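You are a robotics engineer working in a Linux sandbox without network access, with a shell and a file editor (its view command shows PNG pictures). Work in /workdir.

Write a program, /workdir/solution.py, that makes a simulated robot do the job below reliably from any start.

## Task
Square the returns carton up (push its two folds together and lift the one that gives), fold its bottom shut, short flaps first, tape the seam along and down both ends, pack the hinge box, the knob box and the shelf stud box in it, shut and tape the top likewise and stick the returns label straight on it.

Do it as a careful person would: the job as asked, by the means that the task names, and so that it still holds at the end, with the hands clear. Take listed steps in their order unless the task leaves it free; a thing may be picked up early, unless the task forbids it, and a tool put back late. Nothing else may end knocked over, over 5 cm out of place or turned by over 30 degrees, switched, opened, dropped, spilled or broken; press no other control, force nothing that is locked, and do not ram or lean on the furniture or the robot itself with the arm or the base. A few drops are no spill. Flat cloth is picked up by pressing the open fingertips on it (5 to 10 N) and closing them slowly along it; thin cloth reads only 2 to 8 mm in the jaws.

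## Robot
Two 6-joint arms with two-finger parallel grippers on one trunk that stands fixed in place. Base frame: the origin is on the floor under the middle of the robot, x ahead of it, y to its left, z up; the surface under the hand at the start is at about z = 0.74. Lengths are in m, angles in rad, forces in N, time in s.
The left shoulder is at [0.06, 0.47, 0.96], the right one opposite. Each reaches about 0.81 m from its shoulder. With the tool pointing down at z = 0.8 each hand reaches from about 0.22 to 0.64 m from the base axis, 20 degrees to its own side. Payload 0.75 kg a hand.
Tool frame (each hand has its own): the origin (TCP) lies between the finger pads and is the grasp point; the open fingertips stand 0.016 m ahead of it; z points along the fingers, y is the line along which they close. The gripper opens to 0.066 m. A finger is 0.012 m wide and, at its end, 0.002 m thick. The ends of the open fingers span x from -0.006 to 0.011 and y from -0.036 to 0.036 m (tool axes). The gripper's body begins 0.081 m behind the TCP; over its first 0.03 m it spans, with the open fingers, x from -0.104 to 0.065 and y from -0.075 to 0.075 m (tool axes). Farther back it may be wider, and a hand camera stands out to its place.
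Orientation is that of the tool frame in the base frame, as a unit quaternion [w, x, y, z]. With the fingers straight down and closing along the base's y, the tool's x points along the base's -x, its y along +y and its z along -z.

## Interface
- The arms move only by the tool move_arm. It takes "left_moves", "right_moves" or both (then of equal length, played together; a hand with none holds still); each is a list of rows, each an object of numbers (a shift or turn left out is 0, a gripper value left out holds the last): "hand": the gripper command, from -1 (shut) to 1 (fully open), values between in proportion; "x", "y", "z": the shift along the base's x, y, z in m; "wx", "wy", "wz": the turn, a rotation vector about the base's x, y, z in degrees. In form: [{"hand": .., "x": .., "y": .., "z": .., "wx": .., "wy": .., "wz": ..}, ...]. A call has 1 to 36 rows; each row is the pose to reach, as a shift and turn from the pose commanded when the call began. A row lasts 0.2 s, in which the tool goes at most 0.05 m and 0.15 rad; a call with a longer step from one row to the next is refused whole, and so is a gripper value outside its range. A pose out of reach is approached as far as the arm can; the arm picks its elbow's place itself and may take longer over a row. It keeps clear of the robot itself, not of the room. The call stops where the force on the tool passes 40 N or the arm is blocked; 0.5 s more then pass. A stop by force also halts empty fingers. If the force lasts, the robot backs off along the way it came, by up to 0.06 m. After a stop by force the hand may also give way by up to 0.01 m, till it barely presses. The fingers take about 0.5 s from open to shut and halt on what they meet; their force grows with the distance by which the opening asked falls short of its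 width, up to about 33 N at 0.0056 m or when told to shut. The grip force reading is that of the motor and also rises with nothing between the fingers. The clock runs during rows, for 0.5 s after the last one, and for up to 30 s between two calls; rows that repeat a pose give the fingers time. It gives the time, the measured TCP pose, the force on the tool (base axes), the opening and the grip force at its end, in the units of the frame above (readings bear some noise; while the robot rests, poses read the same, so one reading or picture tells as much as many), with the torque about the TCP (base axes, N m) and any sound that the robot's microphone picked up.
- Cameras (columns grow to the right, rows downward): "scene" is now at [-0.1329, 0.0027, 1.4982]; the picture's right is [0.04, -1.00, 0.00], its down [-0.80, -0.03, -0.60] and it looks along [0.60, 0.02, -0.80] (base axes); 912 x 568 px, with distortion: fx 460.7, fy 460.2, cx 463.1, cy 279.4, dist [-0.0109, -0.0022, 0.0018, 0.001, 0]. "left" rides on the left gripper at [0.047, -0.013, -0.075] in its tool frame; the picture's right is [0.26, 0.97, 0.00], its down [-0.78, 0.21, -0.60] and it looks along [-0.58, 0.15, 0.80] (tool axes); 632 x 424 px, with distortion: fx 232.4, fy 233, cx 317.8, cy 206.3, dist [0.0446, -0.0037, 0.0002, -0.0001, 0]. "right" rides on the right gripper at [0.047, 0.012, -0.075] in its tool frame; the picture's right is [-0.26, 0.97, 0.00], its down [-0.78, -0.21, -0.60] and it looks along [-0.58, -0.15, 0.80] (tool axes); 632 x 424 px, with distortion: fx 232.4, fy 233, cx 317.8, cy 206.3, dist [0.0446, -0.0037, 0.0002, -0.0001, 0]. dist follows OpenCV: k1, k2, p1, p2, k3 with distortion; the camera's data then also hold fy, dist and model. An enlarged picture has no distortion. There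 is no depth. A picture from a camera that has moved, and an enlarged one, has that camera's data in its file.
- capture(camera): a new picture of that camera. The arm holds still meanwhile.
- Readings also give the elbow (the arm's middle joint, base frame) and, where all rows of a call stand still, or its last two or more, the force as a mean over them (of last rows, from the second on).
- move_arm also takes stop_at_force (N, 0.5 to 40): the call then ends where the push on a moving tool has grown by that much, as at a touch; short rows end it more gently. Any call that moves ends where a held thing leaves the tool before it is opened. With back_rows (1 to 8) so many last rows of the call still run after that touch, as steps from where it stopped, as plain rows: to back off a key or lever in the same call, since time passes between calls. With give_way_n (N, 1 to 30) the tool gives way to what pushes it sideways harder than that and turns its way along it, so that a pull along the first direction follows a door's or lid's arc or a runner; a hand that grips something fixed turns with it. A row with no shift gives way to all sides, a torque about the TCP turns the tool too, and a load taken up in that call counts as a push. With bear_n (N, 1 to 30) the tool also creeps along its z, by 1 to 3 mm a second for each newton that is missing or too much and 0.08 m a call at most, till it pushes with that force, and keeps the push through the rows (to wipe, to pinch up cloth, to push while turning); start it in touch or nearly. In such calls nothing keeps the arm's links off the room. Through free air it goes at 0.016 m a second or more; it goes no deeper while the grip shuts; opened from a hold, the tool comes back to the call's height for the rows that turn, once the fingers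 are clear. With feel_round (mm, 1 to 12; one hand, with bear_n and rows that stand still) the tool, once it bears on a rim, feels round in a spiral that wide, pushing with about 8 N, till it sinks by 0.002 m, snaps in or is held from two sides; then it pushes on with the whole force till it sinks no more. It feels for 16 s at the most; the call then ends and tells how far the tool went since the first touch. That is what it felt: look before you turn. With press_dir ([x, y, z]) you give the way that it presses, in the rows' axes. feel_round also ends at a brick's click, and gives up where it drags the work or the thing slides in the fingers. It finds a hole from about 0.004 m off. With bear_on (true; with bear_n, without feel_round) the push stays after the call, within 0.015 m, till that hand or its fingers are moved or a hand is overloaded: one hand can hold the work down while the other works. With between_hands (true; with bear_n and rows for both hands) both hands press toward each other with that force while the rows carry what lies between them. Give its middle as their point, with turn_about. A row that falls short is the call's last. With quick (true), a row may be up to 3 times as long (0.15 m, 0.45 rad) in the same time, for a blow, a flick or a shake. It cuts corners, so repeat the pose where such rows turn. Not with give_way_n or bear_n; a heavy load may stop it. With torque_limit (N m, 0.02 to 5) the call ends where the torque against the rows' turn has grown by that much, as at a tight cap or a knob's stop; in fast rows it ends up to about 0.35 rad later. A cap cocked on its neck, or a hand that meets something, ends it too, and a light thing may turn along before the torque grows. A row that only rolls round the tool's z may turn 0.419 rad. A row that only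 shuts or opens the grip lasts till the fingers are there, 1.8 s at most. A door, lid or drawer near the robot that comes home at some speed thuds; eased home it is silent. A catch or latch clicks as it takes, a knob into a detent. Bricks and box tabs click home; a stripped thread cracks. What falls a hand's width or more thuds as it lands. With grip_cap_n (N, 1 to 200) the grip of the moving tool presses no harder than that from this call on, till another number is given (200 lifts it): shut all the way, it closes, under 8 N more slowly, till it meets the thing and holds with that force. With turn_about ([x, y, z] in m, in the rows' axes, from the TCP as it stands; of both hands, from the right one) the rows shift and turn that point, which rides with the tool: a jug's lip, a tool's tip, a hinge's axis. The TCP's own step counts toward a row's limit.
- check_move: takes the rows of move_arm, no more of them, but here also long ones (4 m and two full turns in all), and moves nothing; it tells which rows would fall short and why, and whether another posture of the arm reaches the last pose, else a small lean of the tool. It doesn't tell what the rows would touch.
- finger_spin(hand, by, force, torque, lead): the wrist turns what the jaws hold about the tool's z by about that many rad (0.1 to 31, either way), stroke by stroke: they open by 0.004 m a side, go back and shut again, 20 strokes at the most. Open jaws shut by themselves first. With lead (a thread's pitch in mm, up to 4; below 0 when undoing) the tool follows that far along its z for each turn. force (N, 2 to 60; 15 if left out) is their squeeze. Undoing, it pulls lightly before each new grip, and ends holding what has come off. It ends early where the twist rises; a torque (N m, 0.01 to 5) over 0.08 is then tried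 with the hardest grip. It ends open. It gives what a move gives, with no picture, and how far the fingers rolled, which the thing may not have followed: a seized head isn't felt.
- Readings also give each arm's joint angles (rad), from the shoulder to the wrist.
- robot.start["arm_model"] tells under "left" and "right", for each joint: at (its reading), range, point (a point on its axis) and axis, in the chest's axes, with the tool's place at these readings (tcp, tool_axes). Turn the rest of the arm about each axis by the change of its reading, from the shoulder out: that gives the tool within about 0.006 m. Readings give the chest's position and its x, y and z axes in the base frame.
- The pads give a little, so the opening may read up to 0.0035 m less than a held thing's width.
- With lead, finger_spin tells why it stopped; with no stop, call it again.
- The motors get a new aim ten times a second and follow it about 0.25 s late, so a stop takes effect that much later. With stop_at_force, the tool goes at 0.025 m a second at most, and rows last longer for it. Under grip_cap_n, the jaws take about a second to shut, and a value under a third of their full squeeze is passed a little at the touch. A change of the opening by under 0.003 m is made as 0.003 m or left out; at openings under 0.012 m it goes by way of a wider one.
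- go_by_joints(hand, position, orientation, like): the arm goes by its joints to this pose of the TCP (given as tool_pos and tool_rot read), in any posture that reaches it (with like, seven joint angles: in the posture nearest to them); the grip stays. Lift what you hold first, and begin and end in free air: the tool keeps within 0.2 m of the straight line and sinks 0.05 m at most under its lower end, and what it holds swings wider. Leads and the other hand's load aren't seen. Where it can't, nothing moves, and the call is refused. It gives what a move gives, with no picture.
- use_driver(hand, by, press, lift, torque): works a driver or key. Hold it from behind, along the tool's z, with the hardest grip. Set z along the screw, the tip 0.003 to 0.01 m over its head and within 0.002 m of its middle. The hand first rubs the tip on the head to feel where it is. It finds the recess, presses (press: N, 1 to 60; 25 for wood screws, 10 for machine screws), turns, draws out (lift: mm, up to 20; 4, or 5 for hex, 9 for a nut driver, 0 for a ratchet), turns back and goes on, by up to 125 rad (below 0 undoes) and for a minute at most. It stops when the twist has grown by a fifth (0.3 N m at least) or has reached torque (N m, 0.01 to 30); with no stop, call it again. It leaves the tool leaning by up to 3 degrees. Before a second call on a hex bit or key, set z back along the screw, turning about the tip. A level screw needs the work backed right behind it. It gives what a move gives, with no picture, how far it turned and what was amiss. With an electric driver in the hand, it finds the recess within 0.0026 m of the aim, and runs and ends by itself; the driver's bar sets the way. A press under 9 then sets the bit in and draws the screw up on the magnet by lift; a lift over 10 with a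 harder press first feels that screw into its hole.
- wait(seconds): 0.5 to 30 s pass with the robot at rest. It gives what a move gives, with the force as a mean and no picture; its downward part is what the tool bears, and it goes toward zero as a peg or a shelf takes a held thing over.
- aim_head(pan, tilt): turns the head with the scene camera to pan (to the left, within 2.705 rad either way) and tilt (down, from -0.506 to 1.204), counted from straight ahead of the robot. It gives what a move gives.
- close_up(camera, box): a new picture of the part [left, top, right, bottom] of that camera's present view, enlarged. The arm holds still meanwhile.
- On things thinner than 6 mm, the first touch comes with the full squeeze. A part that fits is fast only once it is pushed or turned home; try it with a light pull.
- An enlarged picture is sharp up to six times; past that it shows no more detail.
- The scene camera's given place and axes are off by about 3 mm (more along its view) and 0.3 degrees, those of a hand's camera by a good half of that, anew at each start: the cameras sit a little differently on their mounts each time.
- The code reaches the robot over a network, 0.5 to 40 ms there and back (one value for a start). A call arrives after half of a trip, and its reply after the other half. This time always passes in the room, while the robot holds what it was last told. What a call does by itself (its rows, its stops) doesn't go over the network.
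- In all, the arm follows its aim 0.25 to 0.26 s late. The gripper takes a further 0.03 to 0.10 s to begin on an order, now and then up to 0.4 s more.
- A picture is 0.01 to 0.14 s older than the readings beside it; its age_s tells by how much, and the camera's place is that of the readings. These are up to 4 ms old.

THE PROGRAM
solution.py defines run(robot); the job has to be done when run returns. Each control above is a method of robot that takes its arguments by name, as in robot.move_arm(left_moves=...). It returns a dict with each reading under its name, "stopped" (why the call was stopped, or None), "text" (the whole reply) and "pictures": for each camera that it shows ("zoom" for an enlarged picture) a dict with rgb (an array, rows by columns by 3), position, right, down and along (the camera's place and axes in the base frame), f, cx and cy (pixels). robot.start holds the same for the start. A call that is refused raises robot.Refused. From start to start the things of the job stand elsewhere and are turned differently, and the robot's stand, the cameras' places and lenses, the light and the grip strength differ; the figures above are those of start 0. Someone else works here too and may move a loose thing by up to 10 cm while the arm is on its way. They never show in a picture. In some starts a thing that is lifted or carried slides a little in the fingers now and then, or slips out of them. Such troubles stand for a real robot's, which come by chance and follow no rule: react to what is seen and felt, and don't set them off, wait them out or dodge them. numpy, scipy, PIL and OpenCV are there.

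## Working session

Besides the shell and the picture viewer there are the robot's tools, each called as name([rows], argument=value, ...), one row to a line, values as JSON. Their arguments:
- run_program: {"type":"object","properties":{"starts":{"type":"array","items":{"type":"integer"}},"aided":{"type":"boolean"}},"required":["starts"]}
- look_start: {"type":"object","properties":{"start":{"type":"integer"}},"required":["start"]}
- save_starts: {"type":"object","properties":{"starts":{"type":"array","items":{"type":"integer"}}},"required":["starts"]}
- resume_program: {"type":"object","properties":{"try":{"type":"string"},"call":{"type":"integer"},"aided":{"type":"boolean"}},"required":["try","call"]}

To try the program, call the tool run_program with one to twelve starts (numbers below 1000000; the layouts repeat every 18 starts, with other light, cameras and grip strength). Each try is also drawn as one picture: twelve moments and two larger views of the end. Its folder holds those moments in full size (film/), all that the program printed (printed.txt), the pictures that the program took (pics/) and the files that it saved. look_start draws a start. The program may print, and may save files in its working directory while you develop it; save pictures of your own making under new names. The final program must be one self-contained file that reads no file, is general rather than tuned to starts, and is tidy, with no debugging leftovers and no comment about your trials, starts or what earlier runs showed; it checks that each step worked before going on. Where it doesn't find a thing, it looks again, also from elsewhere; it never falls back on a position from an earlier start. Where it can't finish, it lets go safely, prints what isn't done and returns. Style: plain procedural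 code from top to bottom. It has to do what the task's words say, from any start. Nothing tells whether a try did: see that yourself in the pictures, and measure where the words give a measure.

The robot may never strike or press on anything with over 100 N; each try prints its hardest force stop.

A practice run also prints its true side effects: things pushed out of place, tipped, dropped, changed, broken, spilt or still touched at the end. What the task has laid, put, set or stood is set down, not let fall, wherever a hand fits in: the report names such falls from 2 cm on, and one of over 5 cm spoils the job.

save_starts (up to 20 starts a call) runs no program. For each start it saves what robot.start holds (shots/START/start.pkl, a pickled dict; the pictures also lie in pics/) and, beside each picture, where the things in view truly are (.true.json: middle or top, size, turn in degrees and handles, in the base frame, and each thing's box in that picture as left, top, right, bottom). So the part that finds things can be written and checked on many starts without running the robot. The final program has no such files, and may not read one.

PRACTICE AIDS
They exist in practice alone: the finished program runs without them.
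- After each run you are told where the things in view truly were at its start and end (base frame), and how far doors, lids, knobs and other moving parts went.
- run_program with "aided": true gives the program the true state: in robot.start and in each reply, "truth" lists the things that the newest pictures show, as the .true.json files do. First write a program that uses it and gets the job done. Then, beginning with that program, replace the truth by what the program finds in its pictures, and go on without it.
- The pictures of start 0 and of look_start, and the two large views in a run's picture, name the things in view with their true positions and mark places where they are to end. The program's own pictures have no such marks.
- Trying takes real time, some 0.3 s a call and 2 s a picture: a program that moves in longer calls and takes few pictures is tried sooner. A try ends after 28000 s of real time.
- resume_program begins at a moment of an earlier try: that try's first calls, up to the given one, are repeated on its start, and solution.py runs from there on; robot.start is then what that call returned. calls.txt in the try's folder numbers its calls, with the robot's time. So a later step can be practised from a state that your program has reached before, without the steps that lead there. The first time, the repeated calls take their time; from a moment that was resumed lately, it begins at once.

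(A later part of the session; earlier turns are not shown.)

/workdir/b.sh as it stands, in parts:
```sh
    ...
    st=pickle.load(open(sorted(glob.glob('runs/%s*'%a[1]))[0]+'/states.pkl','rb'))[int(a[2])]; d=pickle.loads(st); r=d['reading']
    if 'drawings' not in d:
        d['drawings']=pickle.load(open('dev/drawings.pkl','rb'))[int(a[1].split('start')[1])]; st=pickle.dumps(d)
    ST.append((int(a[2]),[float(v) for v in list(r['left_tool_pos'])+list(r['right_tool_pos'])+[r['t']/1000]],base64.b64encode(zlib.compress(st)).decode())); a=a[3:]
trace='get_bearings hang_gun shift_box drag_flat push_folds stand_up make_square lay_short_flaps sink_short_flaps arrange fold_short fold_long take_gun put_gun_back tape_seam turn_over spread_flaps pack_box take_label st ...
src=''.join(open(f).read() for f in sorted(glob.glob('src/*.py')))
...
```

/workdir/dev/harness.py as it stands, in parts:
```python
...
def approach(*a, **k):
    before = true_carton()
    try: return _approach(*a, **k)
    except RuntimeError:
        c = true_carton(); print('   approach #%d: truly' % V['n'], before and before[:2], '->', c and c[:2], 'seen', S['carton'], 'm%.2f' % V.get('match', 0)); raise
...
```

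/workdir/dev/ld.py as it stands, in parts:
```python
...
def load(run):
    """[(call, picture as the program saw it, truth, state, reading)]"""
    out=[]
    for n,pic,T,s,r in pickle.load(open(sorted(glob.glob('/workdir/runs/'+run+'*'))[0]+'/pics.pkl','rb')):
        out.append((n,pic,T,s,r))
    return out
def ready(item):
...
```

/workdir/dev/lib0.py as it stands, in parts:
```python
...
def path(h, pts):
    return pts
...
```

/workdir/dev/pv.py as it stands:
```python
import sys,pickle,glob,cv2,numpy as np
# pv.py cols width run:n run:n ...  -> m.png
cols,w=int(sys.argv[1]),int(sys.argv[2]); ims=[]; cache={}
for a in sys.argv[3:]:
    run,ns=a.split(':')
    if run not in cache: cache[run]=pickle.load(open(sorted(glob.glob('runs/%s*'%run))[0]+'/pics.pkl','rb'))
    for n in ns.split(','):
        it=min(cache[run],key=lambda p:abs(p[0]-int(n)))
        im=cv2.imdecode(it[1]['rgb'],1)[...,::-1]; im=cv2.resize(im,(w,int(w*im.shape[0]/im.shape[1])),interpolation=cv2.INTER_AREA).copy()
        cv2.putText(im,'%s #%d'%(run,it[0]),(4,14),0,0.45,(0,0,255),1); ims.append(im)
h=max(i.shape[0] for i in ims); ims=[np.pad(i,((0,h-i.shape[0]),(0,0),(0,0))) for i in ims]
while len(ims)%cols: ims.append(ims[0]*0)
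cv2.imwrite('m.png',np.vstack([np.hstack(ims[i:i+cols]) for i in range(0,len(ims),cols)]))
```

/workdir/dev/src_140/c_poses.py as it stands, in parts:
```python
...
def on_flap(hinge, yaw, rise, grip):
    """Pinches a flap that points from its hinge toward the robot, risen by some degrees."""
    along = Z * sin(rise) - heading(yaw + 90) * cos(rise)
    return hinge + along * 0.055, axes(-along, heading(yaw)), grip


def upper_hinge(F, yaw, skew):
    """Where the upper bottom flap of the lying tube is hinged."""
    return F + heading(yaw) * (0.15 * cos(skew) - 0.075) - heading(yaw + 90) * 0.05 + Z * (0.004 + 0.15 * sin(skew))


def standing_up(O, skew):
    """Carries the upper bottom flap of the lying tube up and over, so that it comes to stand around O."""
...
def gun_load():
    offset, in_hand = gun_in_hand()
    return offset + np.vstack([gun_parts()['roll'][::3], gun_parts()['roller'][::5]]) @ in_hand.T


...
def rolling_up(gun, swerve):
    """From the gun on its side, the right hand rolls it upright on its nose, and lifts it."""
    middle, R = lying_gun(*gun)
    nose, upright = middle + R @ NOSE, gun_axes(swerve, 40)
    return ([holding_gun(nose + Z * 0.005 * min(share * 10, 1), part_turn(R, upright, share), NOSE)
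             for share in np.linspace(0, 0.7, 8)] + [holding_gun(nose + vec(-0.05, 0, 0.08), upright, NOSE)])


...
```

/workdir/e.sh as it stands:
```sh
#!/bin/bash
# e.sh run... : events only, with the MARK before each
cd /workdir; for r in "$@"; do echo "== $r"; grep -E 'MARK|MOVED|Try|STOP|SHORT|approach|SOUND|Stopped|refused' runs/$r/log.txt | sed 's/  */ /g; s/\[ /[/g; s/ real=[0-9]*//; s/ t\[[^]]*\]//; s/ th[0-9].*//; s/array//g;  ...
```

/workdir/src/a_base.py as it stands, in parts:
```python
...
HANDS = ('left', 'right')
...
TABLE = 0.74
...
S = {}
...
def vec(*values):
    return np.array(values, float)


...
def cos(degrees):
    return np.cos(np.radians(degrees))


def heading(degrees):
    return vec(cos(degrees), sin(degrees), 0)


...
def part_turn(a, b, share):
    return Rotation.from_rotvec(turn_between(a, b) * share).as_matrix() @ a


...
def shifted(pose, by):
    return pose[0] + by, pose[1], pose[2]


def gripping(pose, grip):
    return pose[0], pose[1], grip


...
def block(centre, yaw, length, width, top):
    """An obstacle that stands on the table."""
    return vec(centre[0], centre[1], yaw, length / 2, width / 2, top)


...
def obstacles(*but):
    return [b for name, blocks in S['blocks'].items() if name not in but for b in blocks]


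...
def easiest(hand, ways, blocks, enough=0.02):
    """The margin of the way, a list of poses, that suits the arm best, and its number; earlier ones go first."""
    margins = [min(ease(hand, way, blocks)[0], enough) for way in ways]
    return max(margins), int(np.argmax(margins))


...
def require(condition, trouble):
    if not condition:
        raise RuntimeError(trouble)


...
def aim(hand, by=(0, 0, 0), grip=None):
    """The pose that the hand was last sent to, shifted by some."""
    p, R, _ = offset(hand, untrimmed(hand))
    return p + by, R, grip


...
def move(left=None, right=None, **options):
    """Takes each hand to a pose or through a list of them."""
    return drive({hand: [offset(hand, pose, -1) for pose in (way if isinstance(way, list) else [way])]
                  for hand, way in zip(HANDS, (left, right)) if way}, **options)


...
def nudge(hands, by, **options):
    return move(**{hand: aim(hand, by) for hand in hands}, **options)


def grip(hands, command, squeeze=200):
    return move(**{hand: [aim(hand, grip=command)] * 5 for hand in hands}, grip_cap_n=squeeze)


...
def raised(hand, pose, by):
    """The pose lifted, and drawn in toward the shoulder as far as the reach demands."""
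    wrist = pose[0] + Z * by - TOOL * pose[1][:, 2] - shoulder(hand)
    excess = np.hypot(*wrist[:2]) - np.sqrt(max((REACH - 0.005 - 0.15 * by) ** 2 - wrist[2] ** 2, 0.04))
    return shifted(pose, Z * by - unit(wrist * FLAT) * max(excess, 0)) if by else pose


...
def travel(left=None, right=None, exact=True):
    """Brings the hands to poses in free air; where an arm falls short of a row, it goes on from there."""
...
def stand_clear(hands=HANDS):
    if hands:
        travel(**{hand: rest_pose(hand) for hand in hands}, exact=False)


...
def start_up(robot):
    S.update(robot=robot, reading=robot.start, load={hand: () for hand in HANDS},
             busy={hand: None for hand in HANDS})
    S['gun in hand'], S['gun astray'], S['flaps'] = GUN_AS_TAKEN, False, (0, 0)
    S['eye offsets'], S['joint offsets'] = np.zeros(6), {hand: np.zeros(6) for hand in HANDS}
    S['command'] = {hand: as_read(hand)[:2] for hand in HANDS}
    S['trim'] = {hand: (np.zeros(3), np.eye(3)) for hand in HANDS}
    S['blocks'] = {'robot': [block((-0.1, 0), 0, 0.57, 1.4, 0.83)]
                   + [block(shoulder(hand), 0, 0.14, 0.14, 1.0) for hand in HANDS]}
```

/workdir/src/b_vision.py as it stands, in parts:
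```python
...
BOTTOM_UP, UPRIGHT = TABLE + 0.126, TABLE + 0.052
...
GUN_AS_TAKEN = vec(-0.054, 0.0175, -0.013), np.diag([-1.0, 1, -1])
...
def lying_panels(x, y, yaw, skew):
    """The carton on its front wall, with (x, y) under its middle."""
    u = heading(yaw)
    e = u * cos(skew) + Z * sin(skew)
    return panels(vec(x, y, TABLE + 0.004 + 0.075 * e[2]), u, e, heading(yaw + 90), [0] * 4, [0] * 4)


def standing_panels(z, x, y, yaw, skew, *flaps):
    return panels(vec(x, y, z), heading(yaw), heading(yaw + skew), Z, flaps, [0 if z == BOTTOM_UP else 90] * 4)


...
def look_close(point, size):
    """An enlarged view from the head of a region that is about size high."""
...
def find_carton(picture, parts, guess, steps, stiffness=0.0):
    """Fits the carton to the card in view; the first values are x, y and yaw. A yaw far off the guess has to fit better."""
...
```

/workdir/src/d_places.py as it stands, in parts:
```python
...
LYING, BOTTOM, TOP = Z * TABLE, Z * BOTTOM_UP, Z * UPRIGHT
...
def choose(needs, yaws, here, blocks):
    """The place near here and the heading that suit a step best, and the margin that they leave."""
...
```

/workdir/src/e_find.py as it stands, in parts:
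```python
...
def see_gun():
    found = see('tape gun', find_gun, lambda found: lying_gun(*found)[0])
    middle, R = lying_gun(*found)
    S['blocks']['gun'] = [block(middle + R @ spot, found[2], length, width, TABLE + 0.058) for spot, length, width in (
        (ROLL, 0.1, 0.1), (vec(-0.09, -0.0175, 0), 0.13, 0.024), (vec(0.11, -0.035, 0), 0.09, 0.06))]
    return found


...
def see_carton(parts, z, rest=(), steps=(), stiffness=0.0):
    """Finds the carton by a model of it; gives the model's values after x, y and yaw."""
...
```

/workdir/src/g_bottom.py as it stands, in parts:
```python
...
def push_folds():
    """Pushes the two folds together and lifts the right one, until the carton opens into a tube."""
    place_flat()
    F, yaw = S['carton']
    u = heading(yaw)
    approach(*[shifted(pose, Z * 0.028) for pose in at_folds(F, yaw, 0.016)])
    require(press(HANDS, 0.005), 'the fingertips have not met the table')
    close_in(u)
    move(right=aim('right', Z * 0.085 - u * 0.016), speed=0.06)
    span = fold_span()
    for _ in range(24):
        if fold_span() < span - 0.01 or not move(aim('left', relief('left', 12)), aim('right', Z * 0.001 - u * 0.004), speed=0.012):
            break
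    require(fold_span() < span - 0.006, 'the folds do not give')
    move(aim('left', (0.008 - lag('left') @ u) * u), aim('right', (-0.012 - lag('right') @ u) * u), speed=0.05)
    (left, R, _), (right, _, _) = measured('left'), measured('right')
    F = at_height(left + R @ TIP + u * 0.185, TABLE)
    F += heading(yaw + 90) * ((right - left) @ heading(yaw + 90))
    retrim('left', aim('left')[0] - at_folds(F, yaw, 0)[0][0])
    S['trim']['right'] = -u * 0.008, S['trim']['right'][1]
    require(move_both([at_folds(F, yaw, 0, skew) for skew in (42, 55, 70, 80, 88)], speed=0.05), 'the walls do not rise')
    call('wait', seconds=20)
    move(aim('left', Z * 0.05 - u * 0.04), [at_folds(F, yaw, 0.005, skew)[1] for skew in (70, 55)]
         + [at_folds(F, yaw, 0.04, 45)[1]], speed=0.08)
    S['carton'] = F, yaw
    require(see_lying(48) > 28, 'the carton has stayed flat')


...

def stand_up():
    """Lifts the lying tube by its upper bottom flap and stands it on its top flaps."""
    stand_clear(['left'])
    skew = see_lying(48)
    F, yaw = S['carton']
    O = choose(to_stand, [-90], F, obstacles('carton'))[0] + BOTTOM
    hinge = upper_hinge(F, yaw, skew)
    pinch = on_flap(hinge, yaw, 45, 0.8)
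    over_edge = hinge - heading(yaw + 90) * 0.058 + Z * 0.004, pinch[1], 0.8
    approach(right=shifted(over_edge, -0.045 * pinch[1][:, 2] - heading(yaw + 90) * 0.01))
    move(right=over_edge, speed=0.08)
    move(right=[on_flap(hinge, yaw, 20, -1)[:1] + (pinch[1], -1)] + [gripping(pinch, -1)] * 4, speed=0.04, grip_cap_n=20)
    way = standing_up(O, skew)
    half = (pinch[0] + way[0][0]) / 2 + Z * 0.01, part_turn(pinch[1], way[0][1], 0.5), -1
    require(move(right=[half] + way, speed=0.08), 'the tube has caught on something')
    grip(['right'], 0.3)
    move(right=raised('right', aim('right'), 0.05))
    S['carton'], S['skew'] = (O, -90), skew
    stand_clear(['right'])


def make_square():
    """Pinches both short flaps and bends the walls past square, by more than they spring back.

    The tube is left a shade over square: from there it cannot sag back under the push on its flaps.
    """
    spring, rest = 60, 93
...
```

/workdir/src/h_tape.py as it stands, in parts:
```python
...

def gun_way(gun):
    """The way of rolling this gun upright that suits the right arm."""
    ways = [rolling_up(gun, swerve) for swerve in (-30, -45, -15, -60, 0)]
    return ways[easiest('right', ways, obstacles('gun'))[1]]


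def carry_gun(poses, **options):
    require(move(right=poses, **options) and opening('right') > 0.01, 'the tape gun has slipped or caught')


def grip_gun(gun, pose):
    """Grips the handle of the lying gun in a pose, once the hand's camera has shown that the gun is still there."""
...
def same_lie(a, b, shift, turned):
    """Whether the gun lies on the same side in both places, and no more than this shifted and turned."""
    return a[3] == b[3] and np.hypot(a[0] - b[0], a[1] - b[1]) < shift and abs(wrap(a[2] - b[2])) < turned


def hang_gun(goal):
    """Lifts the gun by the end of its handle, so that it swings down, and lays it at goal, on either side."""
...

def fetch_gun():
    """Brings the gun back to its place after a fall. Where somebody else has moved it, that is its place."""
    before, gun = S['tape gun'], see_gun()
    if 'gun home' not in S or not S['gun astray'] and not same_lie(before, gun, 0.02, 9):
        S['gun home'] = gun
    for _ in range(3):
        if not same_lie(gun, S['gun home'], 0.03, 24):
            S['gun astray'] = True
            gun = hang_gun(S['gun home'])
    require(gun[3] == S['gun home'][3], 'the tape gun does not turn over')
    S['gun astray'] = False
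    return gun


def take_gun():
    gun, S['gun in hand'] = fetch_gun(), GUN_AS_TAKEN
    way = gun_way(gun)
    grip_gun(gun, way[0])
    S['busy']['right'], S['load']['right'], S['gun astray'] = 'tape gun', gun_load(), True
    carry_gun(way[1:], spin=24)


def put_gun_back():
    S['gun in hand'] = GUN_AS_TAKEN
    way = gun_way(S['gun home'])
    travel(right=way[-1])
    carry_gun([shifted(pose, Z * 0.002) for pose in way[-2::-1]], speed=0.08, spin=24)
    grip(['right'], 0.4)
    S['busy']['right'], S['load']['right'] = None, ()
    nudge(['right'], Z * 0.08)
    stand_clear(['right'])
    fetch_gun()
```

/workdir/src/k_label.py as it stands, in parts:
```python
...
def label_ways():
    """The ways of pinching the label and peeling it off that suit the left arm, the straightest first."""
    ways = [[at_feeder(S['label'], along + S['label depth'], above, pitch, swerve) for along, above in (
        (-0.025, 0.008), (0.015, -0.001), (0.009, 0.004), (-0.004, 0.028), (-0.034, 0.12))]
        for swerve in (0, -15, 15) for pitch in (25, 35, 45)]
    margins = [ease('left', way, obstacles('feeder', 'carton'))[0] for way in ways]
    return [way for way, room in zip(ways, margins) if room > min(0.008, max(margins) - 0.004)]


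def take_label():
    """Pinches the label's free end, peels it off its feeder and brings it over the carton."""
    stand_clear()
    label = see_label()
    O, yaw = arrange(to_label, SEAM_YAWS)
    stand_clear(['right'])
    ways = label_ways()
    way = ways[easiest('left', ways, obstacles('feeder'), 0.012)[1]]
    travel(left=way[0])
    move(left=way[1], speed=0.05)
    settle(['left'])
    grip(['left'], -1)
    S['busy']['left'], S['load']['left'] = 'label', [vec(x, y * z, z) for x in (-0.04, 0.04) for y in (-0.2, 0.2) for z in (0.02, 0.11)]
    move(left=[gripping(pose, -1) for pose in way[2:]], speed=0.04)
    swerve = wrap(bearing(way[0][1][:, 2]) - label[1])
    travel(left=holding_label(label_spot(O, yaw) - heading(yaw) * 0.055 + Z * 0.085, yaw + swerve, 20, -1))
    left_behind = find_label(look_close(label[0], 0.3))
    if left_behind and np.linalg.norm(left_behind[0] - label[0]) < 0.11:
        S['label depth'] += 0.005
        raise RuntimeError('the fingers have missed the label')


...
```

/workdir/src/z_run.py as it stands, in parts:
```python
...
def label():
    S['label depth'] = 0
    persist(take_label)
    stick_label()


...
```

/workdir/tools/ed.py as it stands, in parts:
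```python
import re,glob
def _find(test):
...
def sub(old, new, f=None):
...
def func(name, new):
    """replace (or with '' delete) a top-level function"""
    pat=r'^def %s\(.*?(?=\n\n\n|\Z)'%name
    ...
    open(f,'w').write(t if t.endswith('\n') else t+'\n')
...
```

View /workdir/m.png

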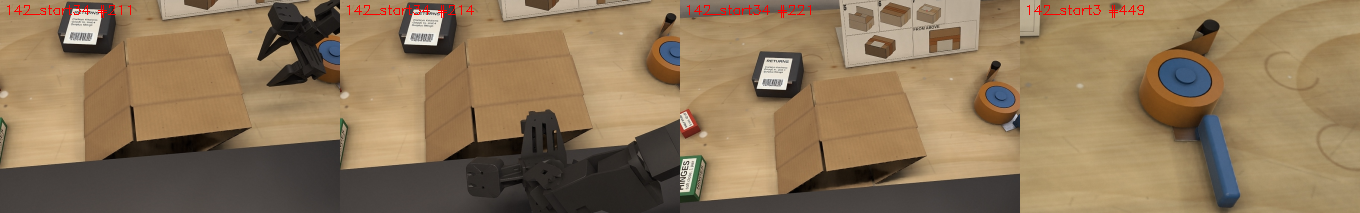

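```bash
cd /workdir && PYTHONPATH=tools python3 - <<'P'
from ed import *
func('gun_way','''def gun_way(gun):
    """The margin of the way of rolling this gun upright that suits the right arm best, and that way."""
    ways = [rolling_up(gun, swerve) for swerve in (-30, -45, -15, -60, 0)]
    room, best = easiest('right', ways, obstacles('gun'))
    return room, ways[best]
''')
func('fetch_gun','''def ready_gun():
    """Finds the gun and, if it has fallen badly, brings it back. Where somebody else has moved it, that is its place."""
    before, gun = S['tape gun'], see_gun()
    if 'gun home' not in S or not S['gun astray'] and not same_lie(before, gun, 0.02, 9):
        S['gun home'] = gun
    home = S['gun home']
    for _ in range(3):
        if not same_lie(gun, home, 0.03, 24) and not (same_lie(gun, home, 1, 60) and gun_way(gun)[0] > 0):
            S['gun astray'] = True
            gun = hang_gun(home)
    require(gun[3] == home[3], 'the tape gun does not turn over')
    return gun
''')
func('take_gun','''def take_gun():
    gun, S['gun in hand'] = ready_gun(), GUN_AS_TAKEN
    way = gun_way(gun)[1]
    grip_gun(gun, way[0])
    S['busy']['right'], S['load']['right'], S['gun astray'] = 'tape gun', gun_load(), True
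    carry_gun(way[1:], spin=24)
'''.replace("gun, S['gun in hand'] = ready_gun(), GUN_AS_TAKEN","S['gun in hand'] = GUN_AS_TAKEN\n    gun = ready_gun()"))
func('put_gun_back','''def put_gun_back():
    for again in (False, True, True):
        if again:
            take_gun()
        S['gun in hand'] = GUN_AS_TAKEN
        way = gun_way(S['gun home'])[1]
        travel(right=way[-1])
        carry_gun([shifted(pose, Z * 0.002) for pose in way[-2::-1]], speed=0.08, spin=24)
        grip(['right'], 0.4)
        S['busy']['right'], S['load']['right'] = None, ()
        nudge(['right'], Z * 0.08)
        stand_clear(['right'])
        S['gun astray'] = not same_lie(see_gun(), S['gun home'], 0.03, 20)
        if not S['gun astray']:
            return
    raise RuntimeError('the tape gun is not back in its place')
''')
func('see_lying','''def lying_tube(x, y, yaw, skew):
    """The carton on its front wall, whose walls have risen from where it lay flat around (x, y)."""
    return lying_panels(*(vec(x, y, 0) + heading(yaw) * 0.075 * (cos(skew) - 1))[:2], yaw, skew)


def see_lying(stiffness):
    """Finds the lying tube; gives the angle at which its walls stand."""
    return see_carton(lying_tube, TABLE, (45,), (10,), vec(0, 0, 0, stiffness))[0]
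''')
sub("require(see_lying(48) > 28,","require(see_lying(0) > 28,")
func('stand_up','''def stand_up():
    """Lifts the lying tube by its upper bottom flap and stands it on its top flaps."""
    stand_clear(['left'])
    skew = see_lying(0.03)
    F, yaw = S['carton']
    O = choose(to_stand, [-90], F, obstacles('carton'))[0] + BOTTOM
    hinge = upper_hinge(F, yaw, skew) + (heading(yaw + 90) - Z) * 0.003 * (1 + S['misses']['flap'])
    pinch = on_flap(hinge, yaw, 45, 0.8)
    over_edge = hinge - heading(yaw + 90) * 0.058 + Z * 0.004, pinch[1], 0.8
    approach(right=shifted(over_edge, -0.048 * pinch[1][:, 2] - heading(yaw + 90) * 0.01))
    move(right=over_edge, speed=0.08)
    move(right=[on_flap(hinge, yaw, 20, -1)[:1] + (pinch[1], -1)] + [gripping(pinch, -1)] * 4, speed=0.04, grip_cap_n=20)
    way = standing_up(O, skew)
    half = (pinch[0] + way[0][0]) / 2 + Z * 0.01, part_turn(pinch[1], way[0][1], 0.5), -1
    require(move(right=[half] + way, speed=0.08), 'the tube has slipped or caught')
    grip(['right'], 0.3)
    move(right=raised('right', aim('right'), 0.05))
    S['blocks']['carton'].append(block(O, -90, 0.33, 0.13, BOTTOM_UP + 0.13))
    stand_clear(['right'])
    picture, steps = look_close(O, 0.46), (0.01, 0.01, 4, 8)
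    if (find_carton(picture, lying_tube, (F[0], F[1], yaw, skew), steps)[1]
            > find_carton(picture, lambda *values: standing_panels(BOTTOM_UP, *values, 0, 0, 0, 0), (O[0], O[1], -90, skew), steps)[1]):
        S['misses']['flap'] += 1
        raise RuntimeError('the tube is still lying')
    S['carton'], S['skew'] = (O, -90), skew
''')
sub("along + S['label depth'], above","along + 0.005 * S['misses']['label'], above")
sub("S['label depth'] += 0.005","S['misses']['label'] += 1")
sub("    S['label depth'] = 0\n","")
sub("busy={hand: None for hand in HANDS})","busy={hand: None for hand in HANDS}, misses={'flap': 0, 'label': 0})")
P
sed -i "s/^    if 'drawings' not in d:/    d.setdefault('misses',{'flap':0,'label':0}); st=pickle.dumps(d)\n&/" b.sh
cat > dev/su1.py <<'P'
import sys
sys.path.insert(0,'dev')
from ld import *
for run in sorted(glob.glob('runs/142_*'))+sorted(glob.glob('runs/138_*')):
    run=run[5:]; log=open('runs/%s/log.txt'%run).read(); st=pickle.load(open('runs/%s/states.pkl'%run,'rb'))
    a=int(re.findall(r'MARK (\d+) push_folds',log)[-1]); b=int(re.findall(r'MARK (\d+) stand_up',log)[-1]); th=re.findall(r'push_folds.*th([0-9.]+)',log)[-1]
    I=pickle.load(open('runs/%s/pics.pkl'%run,'rb')); S.update(pickle.loads(st[a])); F,yaw=S['carton']; O=pickle.loads(st[b])['carton'][0]
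    v=find_carton(ready([i for i in I if i[0]>a][0]),lying_tube,(F[0],F[1],yaw,45),(.01,.01,4,10),vec(0,0,0,0.03))[0]
    p=ready([i for i in I if i[0]>b][0]); steps=(.01,.01,4,8)
    print(run[9:],'%.0f/%s'%(v[3],th),'%.2f<%.2f'%(find_carton(p,lying_tube,v,steps)[1],find_carton(p,lambda *w: standing_panels(BOTTOM_UP,*w,0,0,0,0),(O[0],O[1],-90,v[3]),steps)[1]),end=' | ')
P
python3 dev/su1.py; echo; W=150 ./e.sh 142_start27 142_start30 142_start35
```

```text
2 45/43.4 0.86<0.98 | 27 47/44.1 0.80<0.99 | 3 47/45.6 0.88<0.97 | 30 49/48.8 0.81<0.98 | 32 47/44.6 0.86<0.97 | 34 48/45.1 0.96<0.86 | 35 44/43.4 0.84<0.97 | 36 46/43.8 0.83<0.99 | 37 45/43.4 0.78<0.96 | 8 47/45.8 0.78<0.98 | 10 45/43.8 0.85<0.98 | 11 46/44.5 0.73<0.98 | 13 49/47.6 0.75<0.98 | 15 47/44.8 0.87<0.98 | 2 46/43.2 0.86<0.97 | 4 47/44.7 0.85<0.99 | 5 46/44.9 0.87<0.98 | 6 45/43.3 0.86<0.98 | 7 47/45.6 0.87<0.98 | 8 47/47.5 0.83<0.98 | 
== 142_start27
[718:arrange]  STOP #728 row 1 (left hand):  40 N 
[730:turn_over]  approach #734: truly (([0.357, -0.034, 0.792]), (-177.0)) -> (([0.349, -0.056, 0.792]), (-170.0)) seen (([0.349, -0.055, 0.792]), (9.587)) m0.94
TRY the carton has been moved
[843:pack_box]  MOVED #852 knob box [12. 2. 0.] -1 hand 0.15
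[1026:put_gun_back]  SHORT #1037 right (row 1: the arm would meet the robot's body; short by 0.004 m and 0.0 rad)
[1118:take_gun]  SHORT #1164 left (row 23: the arm would meet the robot's body; short by 0.01 m and 0.0 rad)
[1210:put_gun_back]  approach #1265: truly (([0.366, -0.126, 0.792]), (179.0)) -> (([0.341, -0.119, 0.792]), (174.0)) seen (([0.339, -0.119, 0.792]), (174.434)) m0.98
TRY the carton has been moved
 SHORT #1272 right (row 15: the arm would meet the robot's body; short by 0.008 m and 0.017 rad)
 SHORT #1275 right (row 1: the arm would meet the robot's body; short by 0.022 m and 0.035 rad)
the robot refused go_by_joints: it found no way there; nothing moved
 SHORT #1277 right (row 1: the arm would meet the robot's body; short by 0.02 m and 0.035 rad)
the robot refused go_by_joints: it found no way there; nothing moved
 approach #1278: truly None -> (([0.341, -0.119, 0.792]), (174.0)) seen (([0.339, -0.119, 0.792]), (174.434)) m0.98
TRY an arm falls short
 SHORT #1285 right (row 16: the arm would meet the robot's body; short by 0.022 m and 0.035 rad)
the robot refused go_by_joints: it found no way there; nothing moved
 SHORT #1287 right (row 1: the arm would meet the robot's body; short by 0.02 m and 0.035 rad)
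the robot refused go_by_joints: it found no way there; nothing moved
 SHORT #1289 right (row 1: the arm would meet the robot's body; short by 0.021 m and 0.035 rad)
the robot refused go_by_joints: it found no way there; nothing moved
 approach #1290: truly None -> (([0.341, -0.119, 0.792]), (174.0)) seen (([0.339, -0.119, 0.792]), (174.434)) m0.98
Stopped, because an arm falls short. Not done: taping its top, labelling it.
== 142_start30
[56:get_bearings]  MOVED #73 knob box [-30. 7. 0.] 0 hand 0.04
[158:shift_box]  STOP #174 row 1 (right hand): the held thing left the tool
TRY the hinge box has slipped
[267:drag_flat]  MOVED #269 hinge box [10. 18. 0.] 8 hand 0.04
TRY the carton has stayed flat
[391:push_folds]  MOVED #398 hinge box [3. 38. 0.] -1 hand 0.29
[402:stand_up]  MOVED #410 hinge box [-8. 43. 0.] -6 hand 0.23
[683:arrange] TRY the left hand has missed the carton
TRY the left hand has missed the carton
[953:arrange]  SHORT #963 right (row 1: joint 6 at its end (1 is at the shoulder); short by 0.009 m and 0.017 rad)
[967:turn_over]  approach #972: truly (([0.419, -0.032, 0.829]), (152.914)) -> (([0.432, -0.033, 0.806]), (147.003)) seen (([0.44 , -0.025, 0.792]), (-42.572)) m0.89
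TRY the carton has been moved
[1025:pack_box] TRY no hand can get at the hinge box
TRY no hand can get at the hinge box
Stopped, because no hand can get at the hinge box. Not done: packing the boxes, folding its top shut, taping its top, labelling it.
== 142_start35
[108:shift_box]  MOVED #110 shelf stud box [50. -26. 0.] 2 hand 0.08
 MOVED #111 shelf stud box [28. -14. 0.] 1 hand 0.09
TRY the shelf stud box is not under the hand
 MOVED #136 shelf stud box [-35. 8. 0.] 1 hand 0.05
[961:take_gun] TRY the roller has not met the lid
[1355:take_label] Stopped, because the fingertip has missed the label. Not done: labelling it.
```

```bash
cd /workdir && f() { awk -v a="$2" -v b="$3" '$0~a{f=1} f; $0~b{if(f)exit}' runs/$1/log.txt | grep -vE '^    #' | tr -s ' ' | sed 's/ real=[0-9]*//; s/ th[0-9].*//; s/\. / /g; s/\.\]/]/g; s/\[ /[/g; s/ t=[0-9]*//' | cut -c1-${W:-90}; }; declare -f f > lf.sh; f 142_start27 'MARK 7[01][0-9] tape_seam|MARK 69[0-9] tape_seam' 'MARK 730'; f 142_start27 'MARK 1210' 'SHORT'; grep calibration runs/142_start27/log.txt; python3 dev/pv.py 4 340 142_start27:722,730,1258,1265
```

```text
MARK 702 tape_seam 
 choose to_pack [0.33 -0.03] 10 4
 carton #703 [0.352 -0.058] -27.8 [] m0.97 
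 choose to_turn [0.35 -0.12] 0 15
 choose to_lift [0.36 -0.06] 10 24
 carton #707 [0.352 -0.058] -28.1 [] m0.97 err [3 -1] -0.1
 stroke -> [0.35 -0.12] 3
 carton #718 [0.353 -0.113] 4.5 [] m0.97 err [0 1] 0.5
MARK 718 arrange O[0.353 -0.114 0.866] y4.0 t[-0 -0 -1]
 carton #722 [0.353 -0.113] 4.7 [] m0.97 err [-0 1] 0.7
 STOP #728 stopped in row 1 (left hand): the force on the tool passed its limit at 40 N (t
 carton #729 [0.355 -0.031] 3.3 [-0 4 5 4] m0.96 err [-1 2] 0.3
 tape #730 ......... near wall False
MARK 730 turn_over O[0.357 -0.034 0.792] y-177.0 t[-0 -0 1]
MARK 1210 put_gun_back O[0.339 -0.05 0.792] y6.0 t[-0 -0 1]
 carton #1216 [0.338 -0.049] 6.2 [] m0.97 
 tape #1217 ########## near wall True
 carton #1218 [0.338 -0.049] 6.2 [] m0.97 
 choose to_turn [0.36 -0.13] 0 3
 choose to_tape [0.34 -0.05] 10 12
 carton #1222 [0.338 -0.049] 6.4 [] m0.97 err [-1 1] 0.4
 stroke -> [0.36 -0.13] 93
 carton #1232 [0.356 -0.132] 76.8 [] m0.98 err [-1 -1] 0.8
 carton #1236 [0.356 -0.132] 76.8 [] m0.98 err [-1 -1] 0.8
 stroke -> [0.36 -0.13] 93
 carton #1248 [0.361 -0.129] 87.7 [] m0.98 err [-1 -0] 0.7
 carton #1252 [0.361 -0.129] 87.5 [] m0.97 err [-1 -1] 0.5
 stroke -> [0.36 -0.13] 183
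 carton #1261 [0.365 -0.125] 179.0 [] m0.97 err [-1 1] 0.0
 carton #1265 [0.339 -0.119] 174.4 [] m0.98 err [-1 1] 0.4
 approach #1265: truly (array([0.366, -0.126, 0.792]), np.float64(179.0)) -> (array([0.341
Trying again, because the carton has been moved
 SHORT #1272 right hand out of reach, approached as far as the arm can: row 15 (row 15: th
   calibration eye [-1. -0. -1.] [ 0.1 -0.2  0.1] [-0.1  0.2  0.   0.5  1.2 -2.2] [-0.1 -0.  -0.3  0.   2.   2.6]
```

View /workdir/m.png

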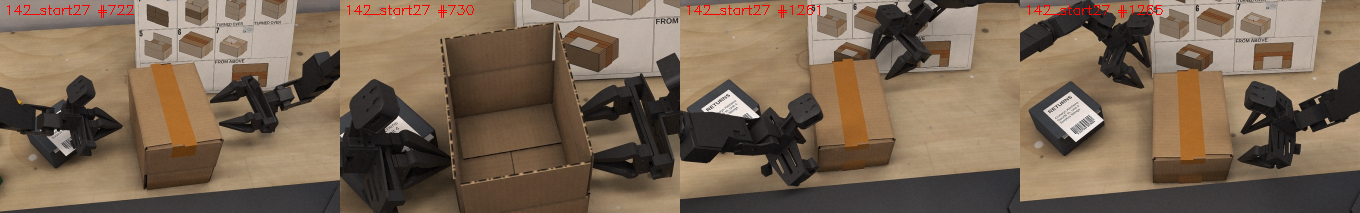

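```bash
cd /workdir && ls && wc -l src/*.py
```

```text
__pycache__
b.sh
b_old.sh
dev
e.sh
lf.sh
m.png
m2.png
o.sh
p.sh
pics
r.sh
runs
s.sh
shots
solution.py
src
start0
t1.py
tools
   496 src/a_base.py
   386 src/b_vision.py
   262 src/c_poses.py
   113 src/d_places.py
   195 src/e_find.py
   146 src/f_boxes.py
   328 src/g_bottom.py
    95 src/h_tape.py
   153 src/i_tape.py
    40 src/j_pack.py
    65 src/k_label.py
    98 src/z_run.py
  2377 total
```

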